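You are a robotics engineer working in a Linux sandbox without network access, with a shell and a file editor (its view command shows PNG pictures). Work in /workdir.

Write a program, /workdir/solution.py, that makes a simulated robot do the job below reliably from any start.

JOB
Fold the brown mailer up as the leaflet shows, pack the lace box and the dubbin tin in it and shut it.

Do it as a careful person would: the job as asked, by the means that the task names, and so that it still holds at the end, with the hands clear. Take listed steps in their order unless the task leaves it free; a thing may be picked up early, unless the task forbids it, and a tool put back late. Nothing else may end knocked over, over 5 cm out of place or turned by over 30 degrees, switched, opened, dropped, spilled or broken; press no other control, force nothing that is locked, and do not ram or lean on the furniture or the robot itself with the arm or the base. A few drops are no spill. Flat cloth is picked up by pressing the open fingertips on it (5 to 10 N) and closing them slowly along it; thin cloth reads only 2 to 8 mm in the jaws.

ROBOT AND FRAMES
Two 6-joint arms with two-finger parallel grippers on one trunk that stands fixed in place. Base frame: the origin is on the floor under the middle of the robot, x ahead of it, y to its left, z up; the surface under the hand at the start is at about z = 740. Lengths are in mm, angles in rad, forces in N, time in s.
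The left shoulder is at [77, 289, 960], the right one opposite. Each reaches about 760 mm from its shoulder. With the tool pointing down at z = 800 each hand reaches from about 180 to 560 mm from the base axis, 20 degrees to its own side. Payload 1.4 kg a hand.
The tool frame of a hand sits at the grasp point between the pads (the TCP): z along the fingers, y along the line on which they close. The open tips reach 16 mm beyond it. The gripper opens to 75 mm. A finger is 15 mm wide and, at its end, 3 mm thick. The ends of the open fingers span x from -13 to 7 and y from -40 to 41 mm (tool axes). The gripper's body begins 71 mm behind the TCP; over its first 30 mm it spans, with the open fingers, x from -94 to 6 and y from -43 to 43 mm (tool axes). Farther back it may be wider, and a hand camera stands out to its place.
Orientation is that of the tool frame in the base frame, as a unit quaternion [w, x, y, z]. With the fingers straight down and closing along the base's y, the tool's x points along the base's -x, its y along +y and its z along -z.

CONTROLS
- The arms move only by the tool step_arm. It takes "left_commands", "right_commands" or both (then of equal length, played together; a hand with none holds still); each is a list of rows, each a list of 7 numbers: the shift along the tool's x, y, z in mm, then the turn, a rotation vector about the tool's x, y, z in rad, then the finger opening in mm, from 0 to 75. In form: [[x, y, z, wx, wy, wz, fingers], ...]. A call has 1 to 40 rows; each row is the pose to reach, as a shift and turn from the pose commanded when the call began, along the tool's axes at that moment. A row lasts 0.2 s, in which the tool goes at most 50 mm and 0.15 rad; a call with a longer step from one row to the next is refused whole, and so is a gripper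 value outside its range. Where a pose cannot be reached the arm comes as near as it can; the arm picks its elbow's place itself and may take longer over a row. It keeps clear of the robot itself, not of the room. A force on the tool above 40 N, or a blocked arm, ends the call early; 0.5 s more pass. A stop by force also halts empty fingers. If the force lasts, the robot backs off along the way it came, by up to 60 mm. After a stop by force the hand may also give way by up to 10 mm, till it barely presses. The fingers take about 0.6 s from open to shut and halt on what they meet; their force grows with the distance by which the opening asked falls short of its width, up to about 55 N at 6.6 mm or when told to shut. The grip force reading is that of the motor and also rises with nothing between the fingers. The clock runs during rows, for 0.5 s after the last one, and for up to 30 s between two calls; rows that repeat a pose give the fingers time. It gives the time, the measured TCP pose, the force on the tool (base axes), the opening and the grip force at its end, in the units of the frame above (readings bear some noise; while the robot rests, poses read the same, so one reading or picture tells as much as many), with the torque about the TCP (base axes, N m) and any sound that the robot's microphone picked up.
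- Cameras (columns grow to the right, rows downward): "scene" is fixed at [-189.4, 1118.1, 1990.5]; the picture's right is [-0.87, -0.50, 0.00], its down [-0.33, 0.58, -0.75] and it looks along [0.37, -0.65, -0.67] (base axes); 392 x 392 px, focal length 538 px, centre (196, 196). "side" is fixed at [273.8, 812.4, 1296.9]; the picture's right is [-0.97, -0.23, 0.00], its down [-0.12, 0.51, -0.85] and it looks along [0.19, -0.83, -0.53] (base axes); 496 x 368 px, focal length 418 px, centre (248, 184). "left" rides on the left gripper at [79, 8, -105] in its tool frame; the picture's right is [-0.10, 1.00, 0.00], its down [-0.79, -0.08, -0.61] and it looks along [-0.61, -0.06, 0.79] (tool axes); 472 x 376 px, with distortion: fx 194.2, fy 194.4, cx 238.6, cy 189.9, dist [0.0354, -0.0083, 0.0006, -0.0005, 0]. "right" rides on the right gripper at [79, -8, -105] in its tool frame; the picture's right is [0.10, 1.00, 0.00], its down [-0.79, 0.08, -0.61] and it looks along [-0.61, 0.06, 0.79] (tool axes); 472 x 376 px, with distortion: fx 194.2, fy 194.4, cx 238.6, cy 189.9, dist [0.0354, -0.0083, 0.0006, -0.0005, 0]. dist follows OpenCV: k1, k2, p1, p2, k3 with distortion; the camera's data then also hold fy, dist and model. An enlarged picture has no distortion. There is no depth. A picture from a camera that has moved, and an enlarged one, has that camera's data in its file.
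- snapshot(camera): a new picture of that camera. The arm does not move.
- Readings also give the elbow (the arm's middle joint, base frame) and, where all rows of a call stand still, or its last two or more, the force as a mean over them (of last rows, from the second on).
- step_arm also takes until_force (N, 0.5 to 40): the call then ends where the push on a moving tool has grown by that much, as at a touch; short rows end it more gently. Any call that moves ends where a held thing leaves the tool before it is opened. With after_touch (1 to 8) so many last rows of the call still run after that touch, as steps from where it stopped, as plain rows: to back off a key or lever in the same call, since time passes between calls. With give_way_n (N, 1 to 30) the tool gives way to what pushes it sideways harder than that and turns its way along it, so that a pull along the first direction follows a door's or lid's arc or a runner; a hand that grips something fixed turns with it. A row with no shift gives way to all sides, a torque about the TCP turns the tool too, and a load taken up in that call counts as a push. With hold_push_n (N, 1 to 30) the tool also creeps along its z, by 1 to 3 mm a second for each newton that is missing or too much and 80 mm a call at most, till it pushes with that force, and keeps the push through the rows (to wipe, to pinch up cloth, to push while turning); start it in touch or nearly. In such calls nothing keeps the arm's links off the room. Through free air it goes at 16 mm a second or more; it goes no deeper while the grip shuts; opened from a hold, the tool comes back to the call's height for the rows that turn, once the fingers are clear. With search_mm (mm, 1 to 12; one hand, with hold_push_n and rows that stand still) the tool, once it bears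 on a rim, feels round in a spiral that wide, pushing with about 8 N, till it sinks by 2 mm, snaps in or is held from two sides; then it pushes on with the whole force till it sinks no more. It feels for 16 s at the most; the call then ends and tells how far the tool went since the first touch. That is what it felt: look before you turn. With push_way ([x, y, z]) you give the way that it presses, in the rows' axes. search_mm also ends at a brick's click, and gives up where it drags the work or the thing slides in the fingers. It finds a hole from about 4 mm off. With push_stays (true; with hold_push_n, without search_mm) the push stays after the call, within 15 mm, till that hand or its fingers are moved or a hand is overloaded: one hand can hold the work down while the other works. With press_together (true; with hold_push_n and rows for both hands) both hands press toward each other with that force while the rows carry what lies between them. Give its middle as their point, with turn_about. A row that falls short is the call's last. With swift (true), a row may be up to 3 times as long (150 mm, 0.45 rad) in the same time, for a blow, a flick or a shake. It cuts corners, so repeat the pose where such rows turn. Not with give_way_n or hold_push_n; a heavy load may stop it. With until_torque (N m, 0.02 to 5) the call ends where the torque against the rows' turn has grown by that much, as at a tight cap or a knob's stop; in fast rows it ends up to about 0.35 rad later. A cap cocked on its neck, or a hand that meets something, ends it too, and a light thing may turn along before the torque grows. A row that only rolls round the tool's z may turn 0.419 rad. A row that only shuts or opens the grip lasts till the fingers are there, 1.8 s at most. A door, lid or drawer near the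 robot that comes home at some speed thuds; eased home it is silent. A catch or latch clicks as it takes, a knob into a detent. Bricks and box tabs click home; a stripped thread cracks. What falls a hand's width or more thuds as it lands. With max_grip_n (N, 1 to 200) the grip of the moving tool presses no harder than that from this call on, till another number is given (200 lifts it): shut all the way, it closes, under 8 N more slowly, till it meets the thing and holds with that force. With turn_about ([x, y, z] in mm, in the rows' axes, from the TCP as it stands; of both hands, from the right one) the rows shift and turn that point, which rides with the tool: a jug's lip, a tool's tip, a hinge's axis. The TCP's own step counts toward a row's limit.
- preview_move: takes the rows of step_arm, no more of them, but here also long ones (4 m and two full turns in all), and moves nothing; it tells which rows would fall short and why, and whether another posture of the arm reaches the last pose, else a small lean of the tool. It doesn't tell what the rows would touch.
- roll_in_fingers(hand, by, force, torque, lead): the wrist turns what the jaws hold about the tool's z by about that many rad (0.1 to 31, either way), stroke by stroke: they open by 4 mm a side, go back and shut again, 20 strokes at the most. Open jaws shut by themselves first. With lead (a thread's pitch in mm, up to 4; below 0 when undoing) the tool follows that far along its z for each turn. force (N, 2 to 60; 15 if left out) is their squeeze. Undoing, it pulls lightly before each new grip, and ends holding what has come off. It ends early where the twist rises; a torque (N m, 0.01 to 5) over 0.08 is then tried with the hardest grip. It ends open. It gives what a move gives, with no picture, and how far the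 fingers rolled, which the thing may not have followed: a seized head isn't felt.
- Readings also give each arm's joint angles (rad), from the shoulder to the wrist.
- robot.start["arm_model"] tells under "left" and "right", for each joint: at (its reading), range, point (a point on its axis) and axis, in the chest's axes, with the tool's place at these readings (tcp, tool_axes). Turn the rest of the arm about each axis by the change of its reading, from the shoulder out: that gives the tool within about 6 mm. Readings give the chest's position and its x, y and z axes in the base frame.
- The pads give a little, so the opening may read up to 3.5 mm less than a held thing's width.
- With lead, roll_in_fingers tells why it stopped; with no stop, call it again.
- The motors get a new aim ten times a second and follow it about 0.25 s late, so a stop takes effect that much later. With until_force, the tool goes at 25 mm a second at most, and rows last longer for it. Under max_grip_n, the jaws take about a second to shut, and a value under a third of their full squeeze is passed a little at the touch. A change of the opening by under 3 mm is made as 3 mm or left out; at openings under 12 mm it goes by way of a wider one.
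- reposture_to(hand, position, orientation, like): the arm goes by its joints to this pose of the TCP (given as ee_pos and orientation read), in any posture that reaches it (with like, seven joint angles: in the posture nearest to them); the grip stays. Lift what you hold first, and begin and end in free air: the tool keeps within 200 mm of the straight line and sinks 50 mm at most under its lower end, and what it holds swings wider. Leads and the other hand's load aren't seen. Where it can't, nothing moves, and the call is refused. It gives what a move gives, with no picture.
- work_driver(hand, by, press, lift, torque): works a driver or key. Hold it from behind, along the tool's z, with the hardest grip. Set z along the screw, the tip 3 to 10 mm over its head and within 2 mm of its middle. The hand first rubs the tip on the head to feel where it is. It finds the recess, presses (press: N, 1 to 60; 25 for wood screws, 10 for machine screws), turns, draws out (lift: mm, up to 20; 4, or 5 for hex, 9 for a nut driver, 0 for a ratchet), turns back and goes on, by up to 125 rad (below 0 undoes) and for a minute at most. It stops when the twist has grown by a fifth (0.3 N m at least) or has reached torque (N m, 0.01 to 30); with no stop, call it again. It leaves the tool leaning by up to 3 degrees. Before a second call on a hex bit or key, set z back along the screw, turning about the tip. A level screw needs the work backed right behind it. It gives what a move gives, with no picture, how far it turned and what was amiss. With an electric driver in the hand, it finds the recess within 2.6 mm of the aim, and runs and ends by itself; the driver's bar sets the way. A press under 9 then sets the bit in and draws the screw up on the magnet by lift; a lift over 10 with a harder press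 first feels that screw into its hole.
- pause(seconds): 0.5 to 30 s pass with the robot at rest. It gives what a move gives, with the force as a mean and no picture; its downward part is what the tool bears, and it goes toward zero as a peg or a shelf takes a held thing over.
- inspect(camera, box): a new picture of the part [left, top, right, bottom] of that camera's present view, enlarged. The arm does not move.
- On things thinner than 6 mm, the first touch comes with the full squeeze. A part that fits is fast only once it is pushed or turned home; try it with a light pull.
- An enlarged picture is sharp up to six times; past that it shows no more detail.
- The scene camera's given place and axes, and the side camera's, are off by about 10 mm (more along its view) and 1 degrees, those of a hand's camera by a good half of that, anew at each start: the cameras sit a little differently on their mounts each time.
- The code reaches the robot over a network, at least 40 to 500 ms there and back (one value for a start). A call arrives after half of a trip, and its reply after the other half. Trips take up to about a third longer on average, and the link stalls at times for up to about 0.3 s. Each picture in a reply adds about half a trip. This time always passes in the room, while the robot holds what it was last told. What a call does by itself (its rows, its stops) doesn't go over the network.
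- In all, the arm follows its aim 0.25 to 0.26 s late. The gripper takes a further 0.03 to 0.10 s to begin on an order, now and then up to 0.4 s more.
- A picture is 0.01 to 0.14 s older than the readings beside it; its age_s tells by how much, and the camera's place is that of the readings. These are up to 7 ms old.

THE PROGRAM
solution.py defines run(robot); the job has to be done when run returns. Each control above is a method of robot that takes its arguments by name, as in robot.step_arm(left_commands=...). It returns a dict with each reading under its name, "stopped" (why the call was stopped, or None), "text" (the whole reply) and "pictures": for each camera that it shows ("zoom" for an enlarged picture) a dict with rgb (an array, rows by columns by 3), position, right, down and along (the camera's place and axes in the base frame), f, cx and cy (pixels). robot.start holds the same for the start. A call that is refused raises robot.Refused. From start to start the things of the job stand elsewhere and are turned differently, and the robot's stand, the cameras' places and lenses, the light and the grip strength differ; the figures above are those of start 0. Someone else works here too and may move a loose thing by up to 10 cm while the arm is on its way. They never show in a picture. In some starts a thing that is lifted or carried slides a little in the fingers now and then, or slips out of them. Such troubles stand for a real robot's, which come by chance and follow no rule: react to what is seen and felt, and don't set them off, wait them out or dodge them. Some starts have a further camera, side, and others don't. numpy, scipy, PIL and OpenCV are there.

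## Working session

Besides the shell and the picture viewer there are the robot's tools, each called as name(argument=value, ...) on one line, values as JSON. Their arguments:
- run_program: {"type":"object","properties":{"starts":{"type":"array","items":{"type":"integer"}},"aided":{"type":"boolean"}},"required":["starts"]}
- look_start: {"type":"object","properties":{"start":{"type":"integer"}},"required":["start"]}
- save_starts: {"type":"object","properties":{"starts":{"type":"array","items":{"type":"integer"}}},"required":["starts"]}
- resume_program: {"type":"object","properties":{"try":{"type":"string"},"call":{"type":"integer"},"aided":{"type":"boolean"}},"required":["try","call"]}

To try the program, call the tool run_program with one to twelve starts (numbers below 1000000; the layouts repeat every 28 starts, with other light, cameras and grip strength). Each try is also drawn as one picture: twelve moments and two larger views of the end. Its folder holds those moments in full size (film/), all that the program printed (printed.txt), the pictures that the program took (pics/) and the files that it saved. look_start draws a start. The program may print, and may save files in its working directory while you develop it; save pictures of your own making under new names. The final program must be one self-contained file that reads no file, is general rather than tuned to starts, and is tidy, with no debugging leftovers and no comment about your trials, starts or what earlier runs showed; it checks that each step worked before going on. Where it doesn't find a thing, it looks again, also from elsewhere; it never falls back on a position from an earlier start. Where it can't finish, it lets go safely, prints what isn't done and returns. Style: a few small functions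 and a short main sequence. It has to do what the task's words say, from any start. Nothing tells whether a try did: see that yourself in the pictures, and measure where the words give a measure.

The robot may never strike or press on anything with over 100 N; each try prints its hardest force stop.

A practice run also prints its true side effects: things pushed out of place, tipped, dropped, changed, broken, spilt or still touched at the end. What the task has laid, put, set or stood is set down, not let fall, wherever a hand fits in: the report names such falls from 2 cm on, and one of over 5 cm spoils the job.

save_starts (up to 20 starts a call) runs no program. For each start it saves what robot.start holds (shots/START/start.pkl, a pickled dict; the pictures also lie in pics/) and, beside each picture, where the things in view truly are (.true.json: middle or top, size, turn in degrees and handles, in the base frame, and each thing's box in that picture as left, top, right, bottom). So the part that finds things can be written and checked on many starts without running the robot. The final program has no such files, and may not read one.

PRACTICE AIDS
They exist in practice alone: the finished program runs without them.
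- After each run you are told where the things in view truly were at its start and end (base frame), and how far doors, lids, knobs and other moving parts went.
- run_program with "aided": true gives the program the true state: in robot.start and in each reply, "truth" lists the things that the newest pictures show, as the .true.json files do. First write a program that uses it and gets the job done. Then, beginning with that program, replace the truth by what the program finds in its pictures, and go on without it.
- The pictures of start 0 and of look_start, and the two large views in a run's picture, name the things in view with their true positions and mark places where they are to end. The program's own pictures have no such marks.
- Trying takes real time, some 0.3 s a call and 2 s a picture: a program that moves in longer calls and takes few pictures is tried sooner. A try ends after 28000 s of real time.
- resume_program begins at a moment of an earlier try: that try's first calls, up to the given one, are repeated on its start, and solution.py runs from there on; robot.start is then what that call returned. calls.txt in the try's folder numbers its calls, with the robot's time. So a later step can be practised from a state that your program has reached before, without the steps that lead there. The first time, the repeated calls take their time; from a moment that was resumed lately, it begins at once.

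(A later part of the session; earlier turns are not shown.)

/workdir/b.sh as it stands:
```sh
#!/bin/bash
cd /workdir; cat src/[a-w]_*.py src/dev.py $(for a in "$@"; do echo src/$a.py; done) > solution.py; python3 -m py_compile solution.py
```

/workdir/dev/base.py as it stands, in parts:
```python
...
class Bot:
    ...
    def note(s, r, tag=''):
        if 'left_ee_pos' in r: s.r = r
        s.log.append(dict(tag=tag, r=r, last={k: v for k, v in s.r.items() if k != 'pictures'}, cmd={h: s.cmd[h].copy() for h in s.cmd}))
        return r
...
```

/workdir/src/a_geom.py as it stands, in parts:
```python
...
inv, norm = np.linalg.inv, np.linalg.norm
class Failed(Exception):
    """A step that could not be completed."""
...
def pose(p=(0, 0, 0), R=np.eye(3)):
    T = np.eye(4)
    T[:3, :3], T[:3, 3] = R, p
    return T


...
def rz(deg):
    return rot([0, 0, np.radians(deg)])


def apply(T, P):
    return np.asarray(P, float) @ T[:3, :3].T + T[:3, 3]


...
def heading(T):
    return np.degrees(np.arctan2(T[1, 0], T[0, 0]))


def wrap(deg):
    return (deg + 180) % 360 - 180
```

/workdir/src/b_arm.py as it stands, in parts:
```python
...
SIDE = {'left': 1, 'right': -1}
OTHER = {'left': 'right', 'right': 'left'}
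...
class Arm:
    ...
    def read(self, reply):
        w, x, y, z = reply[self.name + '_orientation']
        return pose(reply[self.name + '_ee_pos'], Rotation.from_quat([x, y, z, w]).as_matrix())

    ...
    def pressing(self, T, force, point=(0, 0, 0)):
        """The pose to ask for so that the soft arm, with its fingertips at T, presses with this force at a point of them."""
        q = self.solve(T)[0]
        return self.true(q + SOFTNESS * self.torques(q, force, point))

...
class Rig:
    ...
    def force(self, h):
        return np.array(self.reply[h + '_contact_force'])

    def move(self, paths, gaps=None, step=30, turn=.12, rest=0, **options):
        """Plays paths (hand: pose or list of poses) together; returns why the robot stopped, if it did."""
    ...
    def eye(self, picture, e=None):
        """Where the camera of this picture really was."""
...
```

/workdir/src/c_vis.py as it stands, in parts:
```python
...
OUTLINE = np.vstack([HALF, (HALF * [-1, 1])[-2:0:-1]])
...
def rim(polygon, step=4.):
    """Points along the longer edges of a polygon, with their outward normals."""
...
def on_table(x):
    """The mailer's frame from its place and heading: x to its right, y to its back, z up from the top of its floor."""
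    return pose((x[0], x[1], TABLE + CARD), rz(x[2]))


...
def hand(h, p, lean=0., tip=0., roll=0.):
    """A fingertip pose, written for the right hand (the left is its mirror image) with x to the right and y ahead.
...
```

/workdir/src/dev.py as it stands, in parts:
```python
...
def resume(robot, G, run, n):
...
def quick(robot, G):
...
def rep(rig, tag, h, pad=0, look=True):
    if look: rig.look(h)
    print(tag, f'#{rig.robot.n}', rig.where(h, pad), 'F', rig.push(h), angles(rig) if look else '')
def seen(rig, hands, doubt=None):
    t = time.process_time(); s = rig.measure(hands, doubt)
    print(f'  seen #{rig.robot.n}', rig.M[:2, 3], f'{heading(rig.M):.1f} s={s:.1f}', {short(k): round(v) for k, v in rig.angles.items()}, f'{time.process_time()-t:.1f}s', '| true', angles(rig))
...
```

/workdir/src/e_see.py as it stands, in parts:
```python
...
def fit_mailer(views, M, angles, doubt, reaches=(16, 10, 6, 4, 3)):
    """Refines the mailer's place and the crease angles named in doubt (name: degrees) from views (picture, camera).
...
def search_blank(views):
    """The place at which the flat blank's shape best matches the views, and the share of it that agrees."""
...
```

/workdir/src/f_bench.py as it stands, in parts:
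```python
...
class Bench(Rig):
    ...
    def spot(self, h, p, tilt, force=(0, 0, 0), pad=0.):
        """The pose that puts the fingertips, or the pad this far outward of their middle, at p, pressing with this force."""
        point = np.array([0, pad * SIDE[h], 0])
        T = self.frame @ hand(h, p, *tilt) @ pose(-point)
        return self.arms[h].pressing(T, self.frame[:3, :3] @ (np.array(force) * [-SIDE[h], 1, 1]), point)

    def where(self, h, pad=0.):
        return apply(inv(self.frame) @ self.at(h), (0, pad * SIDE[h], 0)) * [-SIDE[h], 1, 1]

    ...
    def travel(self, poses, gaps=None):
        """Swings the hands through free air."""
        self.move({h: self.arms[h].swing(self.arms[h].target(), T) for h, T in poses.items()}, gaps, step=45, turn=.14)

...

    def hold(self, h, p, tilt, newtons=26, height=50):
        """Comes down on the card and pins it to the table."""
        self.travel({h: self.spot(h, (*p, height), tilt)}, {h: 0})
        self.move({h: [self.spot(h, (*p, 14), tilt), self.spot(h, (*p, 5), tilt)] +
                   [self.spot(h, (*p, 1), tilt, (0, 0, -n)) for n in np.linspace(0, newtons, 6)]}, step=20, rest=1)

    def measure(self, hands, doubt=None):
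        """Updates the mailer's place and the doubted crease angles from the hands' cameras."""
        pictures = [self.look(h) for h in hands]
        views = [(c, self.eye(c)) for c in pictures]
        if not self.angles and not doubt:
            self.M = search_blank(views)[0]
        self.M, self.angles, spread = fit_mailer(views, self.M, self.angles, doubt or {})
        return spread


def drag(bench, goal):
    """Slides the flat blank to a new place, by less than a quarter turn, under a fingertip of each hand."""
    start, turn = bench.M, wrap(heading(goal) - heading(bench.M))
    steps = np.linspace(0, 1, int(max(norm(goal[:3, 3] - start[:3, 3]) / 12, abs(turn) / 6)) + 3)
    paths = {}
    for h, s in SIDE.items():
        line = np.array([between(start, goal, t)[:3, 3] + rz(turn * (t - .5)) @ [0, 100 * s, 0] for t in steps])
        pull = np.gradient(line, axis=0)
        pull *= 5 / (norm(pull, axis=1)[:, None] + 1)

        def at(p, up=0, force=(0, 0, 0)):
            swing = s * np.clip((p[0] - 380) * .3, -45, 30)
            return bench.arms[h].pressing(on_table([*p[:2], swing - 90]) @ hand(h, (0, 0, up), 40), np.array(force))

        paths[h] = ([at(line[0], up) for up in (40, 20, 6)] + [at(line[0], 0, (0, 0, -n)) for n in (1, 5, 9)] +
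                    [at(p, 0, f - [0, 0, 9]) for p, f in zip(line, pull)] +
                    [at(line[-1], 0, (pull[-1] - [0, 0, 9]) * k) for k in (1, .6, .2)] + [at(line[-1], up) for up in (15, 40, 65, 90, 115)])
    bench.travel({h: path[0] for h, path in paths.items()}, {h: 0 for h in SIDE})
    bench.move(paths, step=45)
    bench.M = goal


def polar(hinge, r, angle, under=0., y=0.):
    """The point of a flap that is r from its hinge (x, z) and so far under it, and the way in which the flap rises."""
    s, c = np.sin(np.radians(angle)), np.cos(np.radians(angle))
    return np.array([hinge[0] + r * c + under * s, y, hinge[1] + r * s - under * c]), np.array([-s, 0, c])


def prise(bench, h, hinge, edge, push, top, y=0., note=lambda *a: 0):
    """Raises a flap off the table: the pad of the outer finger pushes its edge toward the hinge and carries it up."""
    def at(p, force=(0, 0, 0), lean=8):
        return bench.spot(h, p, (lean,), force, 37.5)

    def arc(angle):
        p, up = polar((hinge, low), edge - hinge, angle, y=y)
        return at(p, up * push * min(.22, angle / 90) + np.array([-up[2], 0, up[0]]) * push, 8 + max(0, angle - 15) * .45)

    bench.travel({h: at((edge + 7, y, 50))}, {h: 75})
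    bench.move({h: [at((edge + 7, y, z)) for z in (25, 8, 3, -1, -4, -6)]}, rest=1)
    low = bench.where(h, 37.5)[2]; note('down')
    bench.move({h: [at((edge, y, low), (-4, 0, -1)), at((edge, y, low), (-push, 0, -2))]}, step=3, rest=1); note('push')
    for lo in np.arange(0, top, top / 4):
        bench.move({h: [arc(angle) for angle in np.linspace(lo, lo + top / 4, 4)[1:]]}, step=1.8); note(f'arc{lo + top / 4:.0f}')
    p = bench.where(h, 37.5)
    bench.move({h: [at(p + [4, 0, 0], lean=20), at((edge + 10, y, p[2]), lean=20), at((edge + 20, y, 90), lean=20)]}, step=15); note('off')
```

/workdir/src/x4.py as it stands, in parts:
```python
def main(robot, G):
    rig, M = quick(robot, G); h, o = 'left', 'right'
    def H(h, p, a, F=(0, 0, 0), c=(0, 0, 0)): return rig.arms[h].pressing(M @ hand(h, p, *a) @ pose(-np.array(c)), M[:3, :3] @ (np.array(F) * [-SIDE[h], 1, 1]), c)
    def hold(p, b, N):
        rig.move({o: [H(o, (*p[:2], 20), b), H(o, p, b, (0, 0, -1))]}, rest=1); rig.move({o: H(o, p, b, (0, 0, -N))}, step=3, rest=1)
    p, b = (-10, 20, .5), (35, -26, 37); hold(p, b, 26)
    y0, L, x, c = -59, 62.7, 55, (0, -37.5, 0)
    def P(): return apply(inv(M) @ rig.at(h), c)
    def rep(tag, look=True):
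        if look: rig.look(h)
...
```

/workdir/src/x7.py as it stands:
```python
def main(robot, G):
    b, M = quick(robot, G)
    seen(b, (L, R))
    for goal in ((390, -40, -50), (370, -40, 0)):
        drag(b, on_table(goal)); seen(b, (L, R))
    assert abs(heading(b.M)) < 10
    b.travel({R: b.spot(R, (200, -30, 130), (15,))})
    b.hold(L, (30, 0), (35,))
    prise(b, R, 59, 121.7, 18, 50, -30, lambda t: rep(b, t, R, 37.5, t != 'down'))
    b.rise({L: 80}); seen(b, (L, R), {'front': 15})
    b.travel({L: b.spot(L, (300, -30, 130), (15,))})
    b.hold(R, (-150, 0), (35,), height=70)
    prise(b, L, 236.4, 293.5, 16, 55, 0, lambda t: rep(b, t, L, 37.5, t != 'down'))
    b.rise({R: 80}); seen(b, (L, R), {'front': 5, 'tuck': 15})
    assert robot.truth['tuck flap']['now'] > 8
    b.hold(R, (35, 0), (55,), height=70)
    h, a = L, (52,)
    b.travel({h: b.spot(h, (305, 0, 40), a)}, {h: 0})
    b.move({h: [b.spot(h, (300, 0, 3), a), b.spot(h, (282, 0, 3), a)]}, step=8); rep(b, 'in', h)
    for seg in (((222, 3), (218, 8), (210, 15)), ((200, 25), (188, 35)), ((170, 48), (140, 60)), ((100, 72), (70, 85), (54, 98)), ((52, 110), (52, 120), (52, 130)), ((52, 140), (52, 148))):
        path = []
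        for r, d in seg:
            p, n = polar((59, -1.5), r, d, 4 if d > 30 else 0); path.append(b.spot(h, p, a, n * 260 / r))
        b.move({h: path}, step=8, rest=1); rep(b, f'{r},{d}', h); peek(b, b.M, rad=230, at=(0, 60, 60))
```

```bash
cd /workdir && cat > src/x8.py <<'EOF'
def main(robot, G):
    b, M = quick(robot, G); seen(b, (L, R))
    for turn, rad, N, lean, st in ((50, 100, 9, 40, 6), (-50, 100, 4, 40, 6), (50, 100, 9, 50, 6), (-50, 100, 9, 40, 2), (40, 140, 6, 45, 4), (-40, 100, 18, 45, 6)):
        start = b.M; steps = np.linspace(0, 1, int(abs(turn) / st) + 3); paths = {}; ups = {}; ends = {}
        for h, s in SIDE.items():
            line = np.array([start[:3, 3] + rz(turn * (t - .5)) @ [0, rad * s, 0] for t in steps])
            pull = np.gradient(line, axis=0); pull *= .55 * N / (norm(pull, axis=1)[:, None] + 1e-3)
            def at(p, up=0, force=(0, 0, 0)):
                swing = s * np.clip((p[0] - 380) * .3, -45, 30)
                return b.arms[h].pressing(on_table([*p[:2], swing - 90]) @ hand(h, (0, 0, up), lean), np.array(force))
            paths[h] = [at(line[0], up) for up in (40, 20, 6)] + [at(line[0], 0, (0, 0, -n)) for n in (1, N / 2, N)] + [at(p, 0, f - [0, 0, N]) for p, f in zip(line, pull)]
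            ups[h] = [at(line[-1], 0, (pull[-1] - [0, 0, N]) * k) for k in (.6, .2)] + [at(line[-1], up) for up in (15, 40, 65, 90, 115)]; ends[h] = line[-1]
        b.travel({h: p[0] for h, p in paths.items()}, {h: 0 for h in SIDE}); b.move(paths, step=45, rest=1)
        print(turn, rad, N, lean, st, *[f'{b.at(h)[:3,3]-ends[h]} F{b.force(h)}' for h in SIDE])
        b.move(ups, step=45); b.measure((L, R)); print('    turned', round(wrap(heading(b.M) - heading(start))), b.M[:2, 3] - start[:2, 3])
EOF
./b.sh x8
```

```text
(no output)
```

run_program(starts=[0], aided=true)

```text
start 0: the program ran to its end; ended at 61 s after 33 calls; force stops 0; side effects: none; picture: runs/029_start0/film.png
truly, at the start (base frame, mm): brown mailer middle [411.0, -49.0, 741.0], turned -98.0 degrees; lace box middle [647.0, -268.0, 748.0], turned -96.0 degrees; brown mailer inside top [415.0, -50.0, 743.0], turned -98.0 degrees; dubbin tin middle [428.0, 370.0, 749.0], turned 167.0 degrees; brown mailer left front ear middle [340.0, 84.0, 741.0], turned to -0.0 degrees (shut 90.0, open 0.0); brown mailer left wall top middle [435.0, 114.0, 741.0], turned to 0.0 degrees (shut 90.0, open 0.0); brown mailer left outer wall middle [430.0, 80.0, 741.0], turned to -0.0 degrees (shut 90.0, open 0.0); brown mailer left inner wall middle [440.0, 148.0, 741.0], turned to 0.0 degrees (shut 90.0, open 0.0); brown mailer front wall middle [322.0, -36.0, 741.0], turned to 0.0 degrees (shut 90.0, open 0.0); brown mailer left back ear middle [517.0, 58.0, 741.0], turned to 0.0 degrees (shut 90.0, open 0.0); brown mailer back wall middle [501.0, -62.0, 741.0], turned to -0.0 degrees (shut 90.0, open 0.0); brown mailer right front ear middle [305.0, -156.0, 741.0], turned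 to -0.0 degrees (shut 90.0, open 0.0); brown mailer right inner wall middle [382.0, -246.0, 741.0], turned to 0.0 degrees (shut 90.0, open 0.0); brown mailer left lid wing middle [605.0, 34.0, 741.0], turned to 0.0 degrees (shut 90.0, open 0.0); brown mailer right outer wall middle [392.0, -178.0, 741.0], turned to -0.0 degrees (shut 90.0, open 0.0); brown mailer right wall top middle [387.0, -212.0, 741.0], turned to 0.0 degrees (shut 90.0, open 0.0)
truly, at the end (base frame, mm): brown mailer middle [404.0, -37.0, 742.0], turned -115.0 degrees; lace box middle [643.0, -275.0, 748.0], turned -89.0 degrees; brown mailer inside top [408.0, -38.0, 743.0], turned -115.0 degrees; dubbin tin middle [428.0, 370.0, 749.0], turned 167.0 degrees; brown mailer left outer wall middle [458.0, 82.0, 742.0], turned to -0.0 degrees (shut 90.0, open 0.0); brown mailer right outer wall middle [350.0, -155.0, 742.0], turned to 0.0 degrees (shut 90.0, open 0.0); brown mailer left wall top middle [473.0, 113.0, 742.0], turned to 0.1 degrees (shut 90.0, open 0.0); brown mailer right back ear middle [434.0, -184.0, 742.0], turned to 0.0 degrees (shut 90.0, open 0.0); brown mailer right wall top middle [335.0, -186.0, 742.0], turned to 0.1 degrees (shut 90.0, open 0.0); brown mailer left inner wall middle [487.0, 144.0, 742.0], turned to 0.0 degrees (shut 90.0, open 0.0); brown mailer left back ear middle [536.0, 36.0, 742.0], turned to 0.0 degrees (shut 90.0, open 0.0); brown mailer left front ear middle [374.0, 111.0, 742.0], turned to 0.1 degrees (shut 90.0, open 0.0); brown mailer right inner wall middle [321.0, -217.0, 742.0], turned to 0.0 degrees (shut 90.0, open 0.0); brown mailer right front ear middle [272.0, -109.0, 742.0], turned to 0.0 degrees (shut 90.0, open 0.0); brown mailer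 back wall middle [486.0, -74.0, 742.0], turned to -0.0 degrees (shut 90.0, open 0.0); brown mailer front wall middle [322.0, 1.0, 742.0], turned to 0.1 degrees (shut 90.0, open 0.0)
truly, parts that move: brown mailer left front ear turns from 90 (shut) to 0 (open) degrees: -0 at the start, -0 to 0.1 on the way, 0.1 at the end; brown mailer left wall top turns from 90 (shut) to 0 (open) degrees: 0 at the start, 0 to 0.1 on the way, 0.1 at the end; brown mailer left outer wall turns from 90 (shut) to 0 (open) degrees: -0 at the start, -0 to -0 on the way, -0 at the end; brown mailer left inner wall turns from 90 (shut) to 0 (open) degrees: 0 at the start, 0 to 0 on the way, 0 at the end; brown mailer front wall turns from 90 (shut) to 0 (open) degrees: 0 at the start, 0 to 0.1 on the way, 0.1 at the end; brown mailer left back ear turns from 90 (shut) to 0 (open) degrees: 0 at the start, 0 to 0 on the way, 0 at the end; brown mailer back wall turns from 90 (shut) to 0 (open) degrees: -0 at the start, -0 to -0 on the way, -0 at the end; brown mailer right front ear turns from 90 (shut) to 0 (open) degrees: -0 at the start, -0 to -0 on the way, 0 at the end
  seen #3 [409.8 -39.8] -97.4 s=0.8 {} 0.7s | true M[411.0, -49.0, 741.0],-98.0,t0 
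50 100 9 40 6 [-0.4 -3.3  0.3] F[4.1 1.1 8.2] [ 2.2 -0.1  0.3] F[-2.6 -2.1  6. ]
    turned 32 [-3.2 -5.2]
-50 100 4 40 6 [1.9 1.7 0.1] F[ 0.1 -0.3  2.8] [3.7 3.  1.1] F[ 2.2 -1.1  3.9]
    turned -23 [-9.   6.8]
50 100 9 50 6 [-9.5 -1.7  0.2] F[ 2.4 -0.5  5.6] [-3.2  1.8  0.1] F[-3.9  0.9  4.4]
    turned 19 [29.1  1.3]
-50 100 9 40 2 [ 2.9  1.9 -1. ] F[-2.8  2.5  7. ] [-1.2  2.7  0.6] F[ 3.7 -3.1  8. ]
    turned -28 [-8.   7.1]
40 140 6 45 4 [-8.8 -0.7 -0.3] F[-0.4 -0.9  3. ] [ 5.  -0.3  0.2] F[-0.3  0.6  3.5]
    turned 3 [ 3.2 -0.8]
-40 100 18 45 6 [11.   2.3 -0.6] F[-3.9  1.7 10.2] [-24.8   6.2   1.9] F[ 1.   2.7 11. ]
    turned -19 [-18.4   3.6]
```

```bash
cd /workdir
python3 - <<'EOF'
s=open('/workdir/src/f_bench.py').read()
i,j=s.index('def drag('),s.index('def polar(')
s=s[:i]+'''def pin(bench, h, p, up=0., force=(0, 0, 0)):
    """The leaning fingertip over the place p of the table, turned so that the hand stays in reach."""
    swing = SIDE[h] * np.clip((p[0] - 380) * .3, -45, 30)
    return bench.arms[h].pressing(on_table([*p[:2], swing - 90]) @ hand(h, (0, 0, up), 40), np.array(force))


def slide(bench, shift):
    """Slides the flat blank under one fingertip."""
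    start = apply(bench.M, (0, 20, 0))
    h = 'left' if start[1] + shift[1] / 2 > 0 else 'right'
    line = start + np.outer(np.linspace(0, 1.1, int(norm(shift) / 10) + 2), [*shift, 0])
    force = np.array([*(4 * shift / norm(shift)), -10])
    bench.travel({h: pin(bench, h, start, 40), OTHER[h]: lookout(bench, OTHER[h], 230)}, {h: 0})
    bench.move({h: [pin(bench, h, start, up) for up in (20, 6)] + [pin(bench, h, start, 0, (0, 0, -n)) for n in (1, 5, 10)] +
                [pin(bench, h, p, 0, force) for p in line] + [pin(bench, h, line[-1], 0, force * k) for k in (1, .6, .2)] +
                [pin(bench, h, line[-1], up) for up in (15, 50)]}, step=40)
    bench.M = pose((*shift, 0)) @ bench.M


def best_stroke(M, turn):
    """The hand and the arc along which it can turn the blank the farthest by pushing one of its edges."""
    P, N = rim(OUTLINE, 8)
    best = (0, 0)
    for p, n in zip(P, N):
        lever, start = np.sign(turn) * np.cross(n, p)[2], p + 12 * n
        if lever > 150 and cv2.pointPolygonTest(OUTLINE.astype(np.float32), tuple(start[:2]), True) < -11:
            arc = np.array([M[:3, 3] + rz(a) @ M[:3, :3] @ start for a in np.linspace(0, turn + 4 * np.sign(turn), int(abs(turn) / 3) + 3)])
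            for h, s in SIDE.items():
                fine = (abs(arc[:, 0] - 385) < 178) & (s * (arc[:, 1] - M[1, 3]) > 70) & (norm(arc[:, :2] - [60, 300 * s], axis=1) < 540)
                count = np.cumprod(fine).sum()
                if (count, lever) > best[:2]:
                    best = count, lever, h, arc[:count]
    return best[2:]


def swivel(bench, turn):
    """Turns the flat blank about one fingertip, which pins its middle, by pushing an edge with the other."""
    h, arc = best_stroke(bench.M, turn)
    o, middle = OTHER[h], bench.M[:3, 3]

    def at(p, up, force=(0, 0, 0)):
        T = on_table([*p[:2], -90]) @ hand(h, (0, 0, up), 8, np.clip((p[0] - 400) / 5, 0, 30), 35)
        return bench.arms[h].pressing(T, np.array(force))

    pull = np.gradient(arc, axis=0)
    pull = 3 * pull / norm(pull, axis=1)[:, None] - [0, 0, 3]
    pushes = [at(arc[0], up) for up in (25, 10, 2, -3)] + [at(p, -3, f) for p, f in zip(arc[[0, *range(len(arc))]], [(0, 0, -3), *pull])]
    pins = [pin(bench, o, middle, up) for up in (20, 6)] + [pin(bench, o, middle, 0, (0, 0, -n)) for n in np.minimum(7, 1 + 3 * np.arange(len(pushes) - 2))]
    bench.travel({h: at(arc[0], 50), o: pin(bench, o, middle, 40)}, {h: 0, o: 0})
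    bench.move({h: pushes + [at(arc[-1], up) for up in (-3, -3, 10, 50)], o: pins + [pins[-1]] + [pin(bench, o, middle, up) for up in (0, 15, 50)]}, step=45)


def lookout(bench, h, out=150):
    """A pose beside the mailer from which the hand's camera sees it."""
    x, y = np.clip(bench.M[:2, 3], [340, -60], [420, 120])
    return on_table([x, y, -90]) @ hand(h, (out, -30, 130), 15)


def find_blank(bench):
    bench.travel({h: lookout(bench, h) for h in SIDE})
    views = [(c, bench.eye(c)) for c in map(bench.look, SIDE)]
    bench.M = fit_mailer(views, search_blank(views)[0], {}, {})[0]


def lay_out(bench, place, note=lambda *a: 0):
    """Brings the flat blank to this place with its lid to the left."""
    for _ in range(14):
        shift, turn = place - bench.M[:2, 3], -heading(bench.M)
        if norm(shift) > (14 if abs(turn) < 5 else 35):
            slide(bench, shift)
        elif abs(turn) >= 5:
            swivel(bench, turn)
        else:
            return
        find_blank(bench); note(shift, turn)
    raise Failed('the blank would not slide into place')


'''+s[j:]
s=s.replace("""        if not self.angles and not doubt:
            self.M = search_blank(views)[0]
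""","")
open('/workdir/src/f_bench.py','w').write(s)
s=open('/workdir/src/x7.py').read()
s=s.replace("""    for goal in ((390, -40, -50), (370, -40, 0)):
        drag(b, on_table(goal)); seen(b, (L, R))
""","""    lay_out(b, np.array([370, -40]), lambda s, t: print(s, round(t), '->', b.M[:2, 3], round(heading(b.M))))
""")
open('/workdir/src/x7.py','w').write(s)
EOF
./b.sh x7
```

```text
(no output)
```

run_program(starts=[0], aided=true)

```text
start 0: the program ran to its end; ended at 105 s after 64 calls; force stops 0; side effects: none; picture: runs/030_start0/film.png
truly, at the start (base frame, mm): brown mailer middle [411.0, -49.0, 741.0], turned -98.0 degrees; lace box middle [647.0, -268.0, 748.0], turned -96.0 degrees; brown mailer inside top [415.0, -50.0, 743.0], turned -98.0 degrees; dubbin tin middle [428.0, 370.0, 749.0], turned 167.0 degrees; brown mailer left front ear middle [340.0, 84.0, 741.0], turned to -0.0 degrees (shut 90.0, open 0.0); brown mailer left wall top middle [435.0, 114.0, 741.0], turned to 0.0 degrees (shut 90.0, open 0.0); brown mailer left outer wall middle [430.0, 80.0, 741.0], turned to -0.0 degrees (shut 90.0, open 0.0); brown mailer left inner wall middle [440.0, 148.0, 741.0], turned to 0.0 degrees (shut 90.0, open 0.0); brown mailer front wall middle [322.0, -36.0, 741.0], turned to 0.0 degrees (shut 90.0, open 0.0); brown mailer left back ear middle [517.0, 58.0, 741.0], turned to 0.0 degrees (shut 90.0, open 0.0); brown mailer back wall middle [501.0, -62.0, 741.0], turned to -0.0 degrees (shut 90.0, open 0.0); brown mailer right front ear middle [305.0, -156.0, 741.0], turned to -0.0 degrees (shut 90.0, open 0.0); brown mailer right inner wall middle [382.0, -246.0, 741.0], turned to 0.0 degrees (shut 90.0, open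 0.0); brown mailer left lid wing middle [605.0, 34.0, 741.0], turned to 0.0 degrees (shut 90.0, open 0.0); brown mailer right outer wall middle [392.0, -178.0, 741.0], turned to -0.0 degrees (shut 90.0, open 0.0); brown mailer right wall top middle [387.0, -212.0, 741.0], turned to 0.0 degrees (shut 90.0, open 0.0)
truly, at the end (base frame, mm): brown mailer middle [370.0, -40.0, 742.0], turned 0.0 degrees; lace box middle [647.0, -268.0, 748.0], turned -96.0 degrees; brown mailer inside top [370.0, -36.0, 743.0], turned 0.0 degrees; dubbin tin middle [428.0, 370.0, 749.0], turned 167.0 degrees; brown mailer lid middle [370.0, 139.0, 742.0], turned to 0.0 degrees (shut 90.0, open 0.0); brown mailer back wall middle [370.0, 51.0, 742.0], turned to -0.0 degrees (shut 90.0, open 0.0); brown mailer tuck flap middle [370.0, 225.0, 744.0], turned to 5.7 degrees (shut 90.0, open 0.0); brown mailer left lid wing middle [259.0, 140.0, 742.0], turned to 0.1 degrees (shut 90.0, open 0.0); brown mailer right lid wing middle [480.0, 140.0, 742.0], turned to 0.1 degrees (shut 90.0, open 0.0); brown mailer left back ear middle [249.0, 49.0, 742.0], turned to 0.1 degrees (shut 90.0, open 0.0); brown mailer right back ear middle [491.0, 49.0, 742.0], turned to 0.0 degrees (shut 90.0, open 0.0); brown mailer left outer wall middle [240.0, -40.0, 741.0], turned to -0.1 degrees (shut 90.0, open 0.0); brown mailer right outer wall middle [500.0, -40.0, 742.0], turned to 0.0 degrees (shut 90.0, open 0.0); brown mailer left wall top middle [205.0, -40.0, 741.0], turned to -0.0 degrees (shut 90.0, open 0.0); brown mailer right wall top middle [535.0, -40.0, 742.0], turned to -0.0 degrees (shut 90.0, open 0.0); brown mailer front wall middle [370.0, -130.0, 745.0], turned to 6.3 degrees (shut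 90.0, open 0.0)
truly, parts that move: brown mailer left front ear turns from 90 (shut) to 0 (open) degrees: -0 at the start, -0 to -0 on the way, 0 at the end; brown mailer left wall top turns from 90 (shut) to 0 (open) degrees: 0 at the start, 0 to 0 on the way, -0 at the end; brown mailer left outer wall turns from 90 (shut) to 0 (open) degrees: -0 at the start, -0.1 to -0 on the way, -0.1 at the end; brown mailer left inner wall turns from 90 (shut) to 0 (open) degrees: 0 at the start, 0 to 0 on the way, -0 at the end; brown mailer front wall turns from 90 (shut) to 0 (open) degrees: 0 at the start, 0 to 22.7 on the way, 6.3 at the end; brown mailer left back ear turns from 90 (shut) to 0 (open) degrees: 0 at the start, 0 to 0.1 on the way, 0.1 at the end; brown mailer back wall turns from 90 (shut) to 0 (open) degrees: -0 at the start, -0 to -0 on the way, -0 at the end; brown mailer right front ear turns from 90 (shut) to 0 (open) degrees: -0 at the start, -0 to -0 on the way, 0 at the end
  seen #3 [409.4 -39.8] -97.3 s=0.7 {} 0.4s | true M[411.0, -49.0, 741.0],-98.0,t0 
[-39.4  -0.2] 97 -> [376.2 -33.6] -96
[-6.2 -6.4] 96 -> [397.7 -21.3] -16
[-27.7 -18.7] 16 -> [388.  -19.2] 0
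[-18.  -20.8] 0 -> [372.  -31.3] 0
down #29 [128.  -31.1  -2.4] F [-0.5 -0.1 -8.5] 
push #31 [119.2 -31.1  -2.2] F [-9.2 -0.2 -0. ] M[376.0, -39.0, 741.0],0.0,t0 
arc12 #33 [119.9 -32.6   7.7] F [-12.6   1.4   2.6] M[376.0, -39.0, 741.0],0.0,t0 fw=9
arc25 #35 [114.8 -30.8  22.1] F [-9.1 -0.6  2.3] M[376.0, -39.0, 741.0],0.0,t0 fw=23
arc38 #37 [ 73.8 -18.7  38.9] F [ 0.6 -1.5  1.1] M[376.0, -39.0, 741.0],0.0,t0 fw=6
arc50 #39 [ 71.9 -20.2  46. ] F [ 0.8 -1.6  0.5] M[376.0, -39.0, 741.0],0.0,t0 fw=6
off #41 [140.6 -29.8  87.2] F [ 0.4 -0.1  1.4] M[376.0, -39.0, 741.0],0.0,t0 fw=6
  seen #44 [370.4 -25.5] 0.3 s=1.1 {'f': 6} 0.5s | true M[372.0, -33.0, 742.0],-1.0,t0 fw=6
down #49 [300.    0.   -4.1] F [ 0.1 -0.4 -5.2] 
push #51 [293.    0.7  -3.7] F [-10.9  -2.   -2.7] M[372.0, -33.0, 742.0],-1.0,t0 fw=6
arc14 #53 [292.4  -1.    6.1] F [-11.7  -0.1   3. ] M[372.0, -33.0, 742.0],-1.0,t0 fw=6 tf=10
arc28 #55 [288.8  -0.3  18.7] F [-9.3  0.6  0.8] M[372.0, -33.0, 742.0],-1.0,t0 fw=6 tf=23
arc41 #57 [252.5   3.   33.7] F [ 0.6 -0.9 -0.2] M[372.0, -33.0, 742.0],-1.0,t0 fw=6 tf=6
arc55 #59 [250.8   0.8  40.3] F [ 0.5 -1.1  0.7] M[372.0, -33.0, 742.0],-1.0,t0 fw=6 tf=6
off #61 [314.1   0.8  88.1] F [ 0.  -0.9  0.5] M[372.0, -33.0, 742.0],-1.0,t0 fw=6 tf=6
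  seen #64 [368.6 -28.8] 0.5 s=1.5 {'f': 0, 't': 9} 0.5s | true M[370.0, -40.0, 742.0],0.0,t0 fw=6 tf=6
Traceback (most recent call last):
  File "solution.py", line 729, in run
    try: main(Spy(robot), G)
         ~~~~^^^^^^^^^^^^^^^
  File "solution.py", line 789, in main
    assert robot.truth['tuck flap']['now'] > 8
           ^^^^^^^^^^^^^^^^^^^^^^^^^^^^^^^^^^^
AssertionError
```

```bash
cd /workdir
python3 - <<'EOF'
s=open('/workdir/src/f_bench.py').read()
i=s.index('def prise(')
s=s[:i]+'''def prise(bench, h, hinge, edge, y, lean, push, top, note):
    """The pad of the outer finger pushes a flap's edge toward its hinge and carries it up; tells if it kept hold."""
    def at(p, force=(0, 0, 0)):
        return bench.spot(h, p, (lean,), force, 37.5)

    def arc(angle):
        p, up = polar((hinge, low), edge - hinge, angle, y=y)
        return at(p, up * min(4, angle / 4) + np.array([-up[2], 0, up[0]]) * push)

    bench.move({h: [at((edge + 8, y, z)) for z in (30, 8, 3, -1, -3, -5)]}, {h: 75}, rest=1)
    low = bench.where(h, 37.5)[2]; note('down')
    bench.move({h: [at((edge, y, low), (-4, 0, -1)), at((edge, y, low), (-push, 0, -2))]}, step=4, rest=1); note('push')
    for lo in np.arange(0, top, top / 3):
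        bench.move({h: [arc(angle) for angle in np.linspace(lo, lo + top / 3, 4)[1:]]}, step=2); note(f'arc{lo + top / 3:.0f}')
    p = bench.where(h, 37.5)
    bench.move({h: [at(p + [2, 0, 0]), at((edge + 12, y, p[2]))]}, step=15); note('off')
    return np.hypot(p[0] - hinge, p[2] - low) > edge - hinge - 18


def raise_flap(bench, h, hinge, edge, y, top, note):
    """Creases a flap that lies flat, until a fingertip fits under it."""
    bench.travel({h: bench.spot(h, (edge + 8, y, 50), (8,), pad=37.5)}, {h: 75})
    prise(bench, h, hinge, edge, y, 8, 24, 33, note)
    ok = prise(bench, h, hinge, edge, y, 30, 10, top, note)
    bench.move({h: bench.spot(h, (edge + 20, y, 90), (20,), pad=37.5)})
    return ok


'''
s=s.replace("def hold(self, h, p, tilt, newtons=26, height=50):","def hold(self, h, p, tilt, newtons=26, height=50, brace=0):")
s=s.replace("[self.spot(h, (*p, 1), tilt, (0, 0, -n)) for n in np.linspace(0, newtons, 6)]}, step=20, rest=1)","[self.spot(h, (*p, 1), tilt, (0, 0, -n)) for n in np.linspace(0, newtons, 6)] + [self.spot(h, (*p, 1), tilt, (-brace, 0, -newtons))]}, step=20, rest=1)")
open('/workdir/src/f_bench.py','w').write(s)
s=open('/workdir/src/x7.py').read()
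s=s.replace("rig, M = quick","b, M = quick")
i,j=s.index("    b, M = quick"),s.index("    b.travel({R: b.spot(R, (200")
s=s[:i]+"    b, M = resume(robot, G, '030', 23); print(b.M[:2,3], heading(b.M)); seen(b, (L, R))\n"+s[j:]
s=s.replace("b.hold(L, (30, 0), (35,))","b.hold(L, (30, -20), (40,), 28, brace=6); rep(b, 'hold', L, 0, False)").replace("b.hold(R, (-150, 0), (35,), height=70)","b.hold(R, (-140, 0), (40,), 28, 70, 6); rep(b, 'hold', R, 0, False)")
s=s.replace("prise(b, R, 59, 121.7, 18, 50, -30,","raise_flap(b, R, 59, 121.7, -30, 50,").replace("prise(b, L, 236.4, 293.5, 16, 55, 0,","raise_flap(b, L, 236.4, 293.5, 0, 60,")
open('/workdir/src/x7.py','w').write(s)
EOF
./b.sh x7 && sed -n 18,28p runs/030_start0/calls.txt | cut -c1-150
```

```text
18 37.9 s snapshot
19 38.0 s snapshot
20 40.9 s step_arm
21 44.3 s step_arm
22 46.0 s step_arm
23 46.1 s snapshot
24 46.2 s snapshot
25 47.9 s step_arm
26 49.6 s step_arm
27 52.2 s step_arm
28 53.6 s step_arm
```

```bash
cd /workdir && sed -i "s/'030', 23/'030', 24/" src/x7.py && ./b.sh x7
```

```text
(no output)
```

resume_program(try="030_start0", call=24, aided=true)

```text
start 0: the program ran to its end; ended at 153 s after 85 calls; force stops 0; side effects: mailer is still touched; mailer lid is still touched; mailer front is still touched; mailer flap is still touched; picture: runs/031_start0/film.png
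truly, at the start (base frame, mm): brown mailer middle [411.0, -49.0, 741.0], turned -98.0 degrees; lace box middle [647.0, -268.0, 748.0], turned -96.0 degrees; brown mailer inside top [415.0, -50.0, 743.0], turned -98.0 degrees; dubbin tin middle [428.0, 370.0, 749.0], turned 167.0 degrees; brown mailer left front ear middle [340.0, 84.0, 741.0], turned to -0.0 degrees (shut 90.0, open 0.0); brown mailer left wall top middle [435.0, 114.0, 741.0], turned to 0.0 degrees (shut 90.0, open 0.0); brown mailer left outer wall middle [430.0, 80.0, 741.0], turned to -0.0 degrees (shut 90.0, open 0.0); brown mailer left inner wall middle [440.0, 148.0, 741.0], turned to 0.0 degrees (shut 90.0, open 0.0); brown mailer front wall middle [322.0, -36.0, 741.0], turned to 0.0 degrees (shut 90.0, open 0.0); brown mailer left back ear middle [517.0, 58.0, 741.0], turned to 0.0 degrees (shut 90.0, open 0.0); brown mailer back wall middle [501.0, -62.0, 741.0], turned to -0.0 degrees (shut 90.0, open 0.0); brown mailer right front ear middle [305.0, -156.0, 741.0], turned to -0.0 degrees (shut 90.0, open 0.0); brown mailer right inner wall middle [382.0, -246.0, 741.0], turned to 0.0 degrees (shut 90.0, open 0.0); brown mailer left lid wing middle [605.0, 34.0, 741.0], turned to 0.0 degrees (shut 90.0, open 0.0); brown mailer right outer wall middle [392.0, -178.0, 741.0], turned to -0.0 degrees (shut 90.0, open 0.0); brown mailer right wall top middle [387.0, -212.0, 741.0], turned to 0.0 degrees (shut 90.0, open 0.0)
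truly, at the end (base frame, mm): brown mailer middle [372.0, -38.0, 741.0], turned 0.0 degrees; lace box middle [647.0, -268.0, 748.0], turned -96.0 degrees; brown mailer inside top [372.0, -34.0, 743.0], turned 0.0 degrees; dubbin tin middle [428.0, 370.0, 749.0], turned 167.0 degrees; brown mailer lid middle [372.0, 16.0, 783.0], turned to 139.4 degrees (shut 90.0, open 0.0); brown mailer tuck flap middle [372.0, -68.0, 781.0], turned to 22.0 degrees (shut 90.0, open 0.0); brown mailer front wall middle [372.0, -126.0, 751.0], turned to 18.0 degrees (shut 90.0, open 0.0); brown mailer back wall middle [372.0, 47.0, 760.0], turned to 34.7 degrees (shut 90.0, open 0.0); brown mailer right lid wing middle [482.0, 16.0, 787.0], turned to -8.3 degrees (shut 90.0, open 0.0); brown mailer left lid wing middle [262.0, 16.0, 787.0], turned to -8.1 degrees (shut 90.0, open 0.0); brown mailer left front ear middle [250.0, -125.0, 751.0], turned to 0.0 degrees (shut 90.0, open 0.0); brown mailer right front ear middle [493.0, -126.0, 751.0], turned to 0.0 degrees (shut 90.0, open 0.0); brown mailer left outer wall middle [242.0, -38.0, 742.0], turned to 0.0 degrees (shut 90.0, open 0.0); brown mailer right back ear middle [493.0, 46.0, 759.0], turned to 0.2 degrees (shut 90.0, open 0.0); brown mailer left back ear middle [251.0, 46.0, 759.0], turned to 0.2 degrees (shut 90.0, open 0.0); brown mailer right outer wall middle [502.0, -38.0, 742.0], turned to 0.0 degrees (shut 90.0, open 0.0)
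truly, parts that move: brown mailer left front ear turns from 90 (shut) to 0 (open) degrees: -0 at the start, -0 to -0 on the way, 0 at the end; brown mailer left wall top turns from 90 (shut) to 0 (open) degrees: 0 at the start, 0 to 0 on the way, -0 at the end; brown mailer left outer wall turns from 90 (shut) to 0 (open) degrees: -0 at the start, -0 to -0 on the way, 0 at the end; brown mailer left inner wall turns from 90 (shut) to 0 (open) degrees: 0 at the start, 0 to 0 on the way, -0 at the end; brown mailer front wall turns from 90 (shut) to 0 (open) degrees: 0 at the start, 0 to 53.8 on the way, 18 at the end; brown mailer left back ear turns from 90 (shut) to 0 (open) degrees: 0 at the start, 0 to 0.2 on the way, 0.2 at the end; brown mailer back wall turns from 90 (shut) to 0 (open) degrees: -0 at the start, -0.1 to 36.4 on the way, 34.7 at the end; brown mailer right front ear turns from 90 (shut) to 0 (open) degrees: -0 at the start, -0 to -0 on the way, 0 at the end
.0],0.0,t0 fw=54
off #52 [134.3 -28.2  40.9] F [ 0.8 -1.8 -0.3] M[376.0, -39.0, 741.0],0.0,t0 fw=24
  seen #56 [371.9 -28.3] 0.3 s=1.0 {'f': 25} 0.5s | true M[374.0, -36.0, 742.0],-1.0,t0 fw=24
hold #59 [-140.8   -2.1    2.1] F [-11.6  -2.  -29. ] 
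down #61 [300.8   0.6  -3.9] F [ 0.1 -0.3 -3. ] 
push #63 [293.4  -2.2  -4.1] F [-15.3   0.7  -1.2] M[374.0, -35.0, 742.0],-1.0,t0 fw=24
arc11 #65 [293.5  -1.4   4.2] F [-16.1  -0.4   1.4] M[374.0, -35.0, 742.0],-1.0,t0 fw=24 tf=8
arc22 #67 [291.1  -0.5  15. ] F [-17.   -0.8   1.4] M[374.0, -35.0, 742.0],-1.0,t0 fw=24 tf=19
arc33 #69 [286.8  -2.   23.5] F [-13.5   1.3  -1. ] M[374.0, -35.0, 742.0],-1.0,t0 fw=24 tf=29
off #71 [304.5  -1.3  22.8] F [ 0.8  0.9 -0.6] M[374.0, -35.0, 742.0],-1.0,t0 fw=24 tf=9
down #72 [302.6   0.4  -3.5] F [-0.7 -0.5 -4.4] 
push #74 [286.5  -1.8  -3.6] F [-2.3 -0.5  0.3] M[374.0, -35.0, 742.0],-1.0,t0 fw=24 tf=12
arc20 #76 [281.1  -1.6  14.9] F [-2.8 -0.1  2.8] M[374.0, -35.0, 742.0],-1.0,t0 fw=24 l=1 tf=28
arc40 #78 [272.9  -1.2  29.7] F [-2.1  1.   4. ] M[374.0, -35.0, 742.0],-1.0,t0 fw=24 l=3 tf=40
arc60 #80 [262.2  -0.1  39.6] F [-2.2 -0.6  3.2] M[374.0, -35.0, 742.0],-1.0,t0 fw=24 l=3 tf=55
off #82 [308.5  -0.6  39.2] F [-0.4  1.4 -0. ] M[374.0, -35.0, 742.0],-1.0,t0 fw=24 tf=25
  seen #86 [369.4 -27.6] -0.4 s=1.7 {'f': -343, 't': 30} 0.6s | true M[372.0, -39.0, 742.0],0.0,t0 fw=24 tf=25
in #91 [283.5  -1.1   1.4] F [-0.8 -0.6  1. ] M[372.0, -38.0, 741.0],0.0,t0 fw=18 tf=25
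210,15 #93 [265.3   0.5  50.2] F [-2.7 -0.6  0.7] M[372.0, -38.0, 741.0],0.0,t0 bw=4 fw=18 l=6 tf=36
 #94 M[372.0, -38.0, 741.0],0.0,t0 bw=4 fw=18 l=6 tf=36
188,35 #96 [220.5  -1.   98.9] F [-2.1 -0.9  1. ] M[372.0, -38.0, 741.0],0.0,t0 bw=20 fw=18 l=14 tf=34
 #97 M[372.0, -38.0, 741.0],0.0,t0 bw=20 fw=18 l=14 tf=34
140,60 #99 [130.2   1.5 124.7] F [-2.1 -0.4 -3.1] M[372.0, -38.0, 741.0],0.0,t0 bw=15 fw=18 l=69 tf=26
 #100 M[372.0, -38.0, 741.0],0.0,t0 bw=15 fw=18 l=69 tf=26
54,98 #102 [52.  -0.3 56.8] F [-1.7  0.8 -1.6] M[372.0, -38.0, 741.0],0.0,t0 bw=28 fw=18 l=127 tf=26
 #103 M[372.0, -38.0, 741.0],0.0,t0 bw=28 fw=18 l=127 tf=26
52,130 #105 [25.2 -0.2 48. ] F [-2.3  1.  -5.8] M[372.0, -38.0, 741.0],0.0,t0 bw=36 fw=18 l=137 llw=-3 rlw=-3 tf=26
 #106 M[372.0, -38.0, 741.0],0.0,t0 bw=36 fw=18 l=137 llw=-3 rlw=-3 tf=26
52,148 #108 [ 9.9 -0.  47. ] F [ -4.9   0.4 -11.3] M[372.0, -38.0, 741.0],0.0,t0 bw=35 fw=18 l=139 llw=-8 rlw=-8 tf=22
 #109 M[372.0, -38.0, 741.0],0.0,t0 bw=35 fw=18 l=139 llw=-8 rlw=-8 tf=22
```

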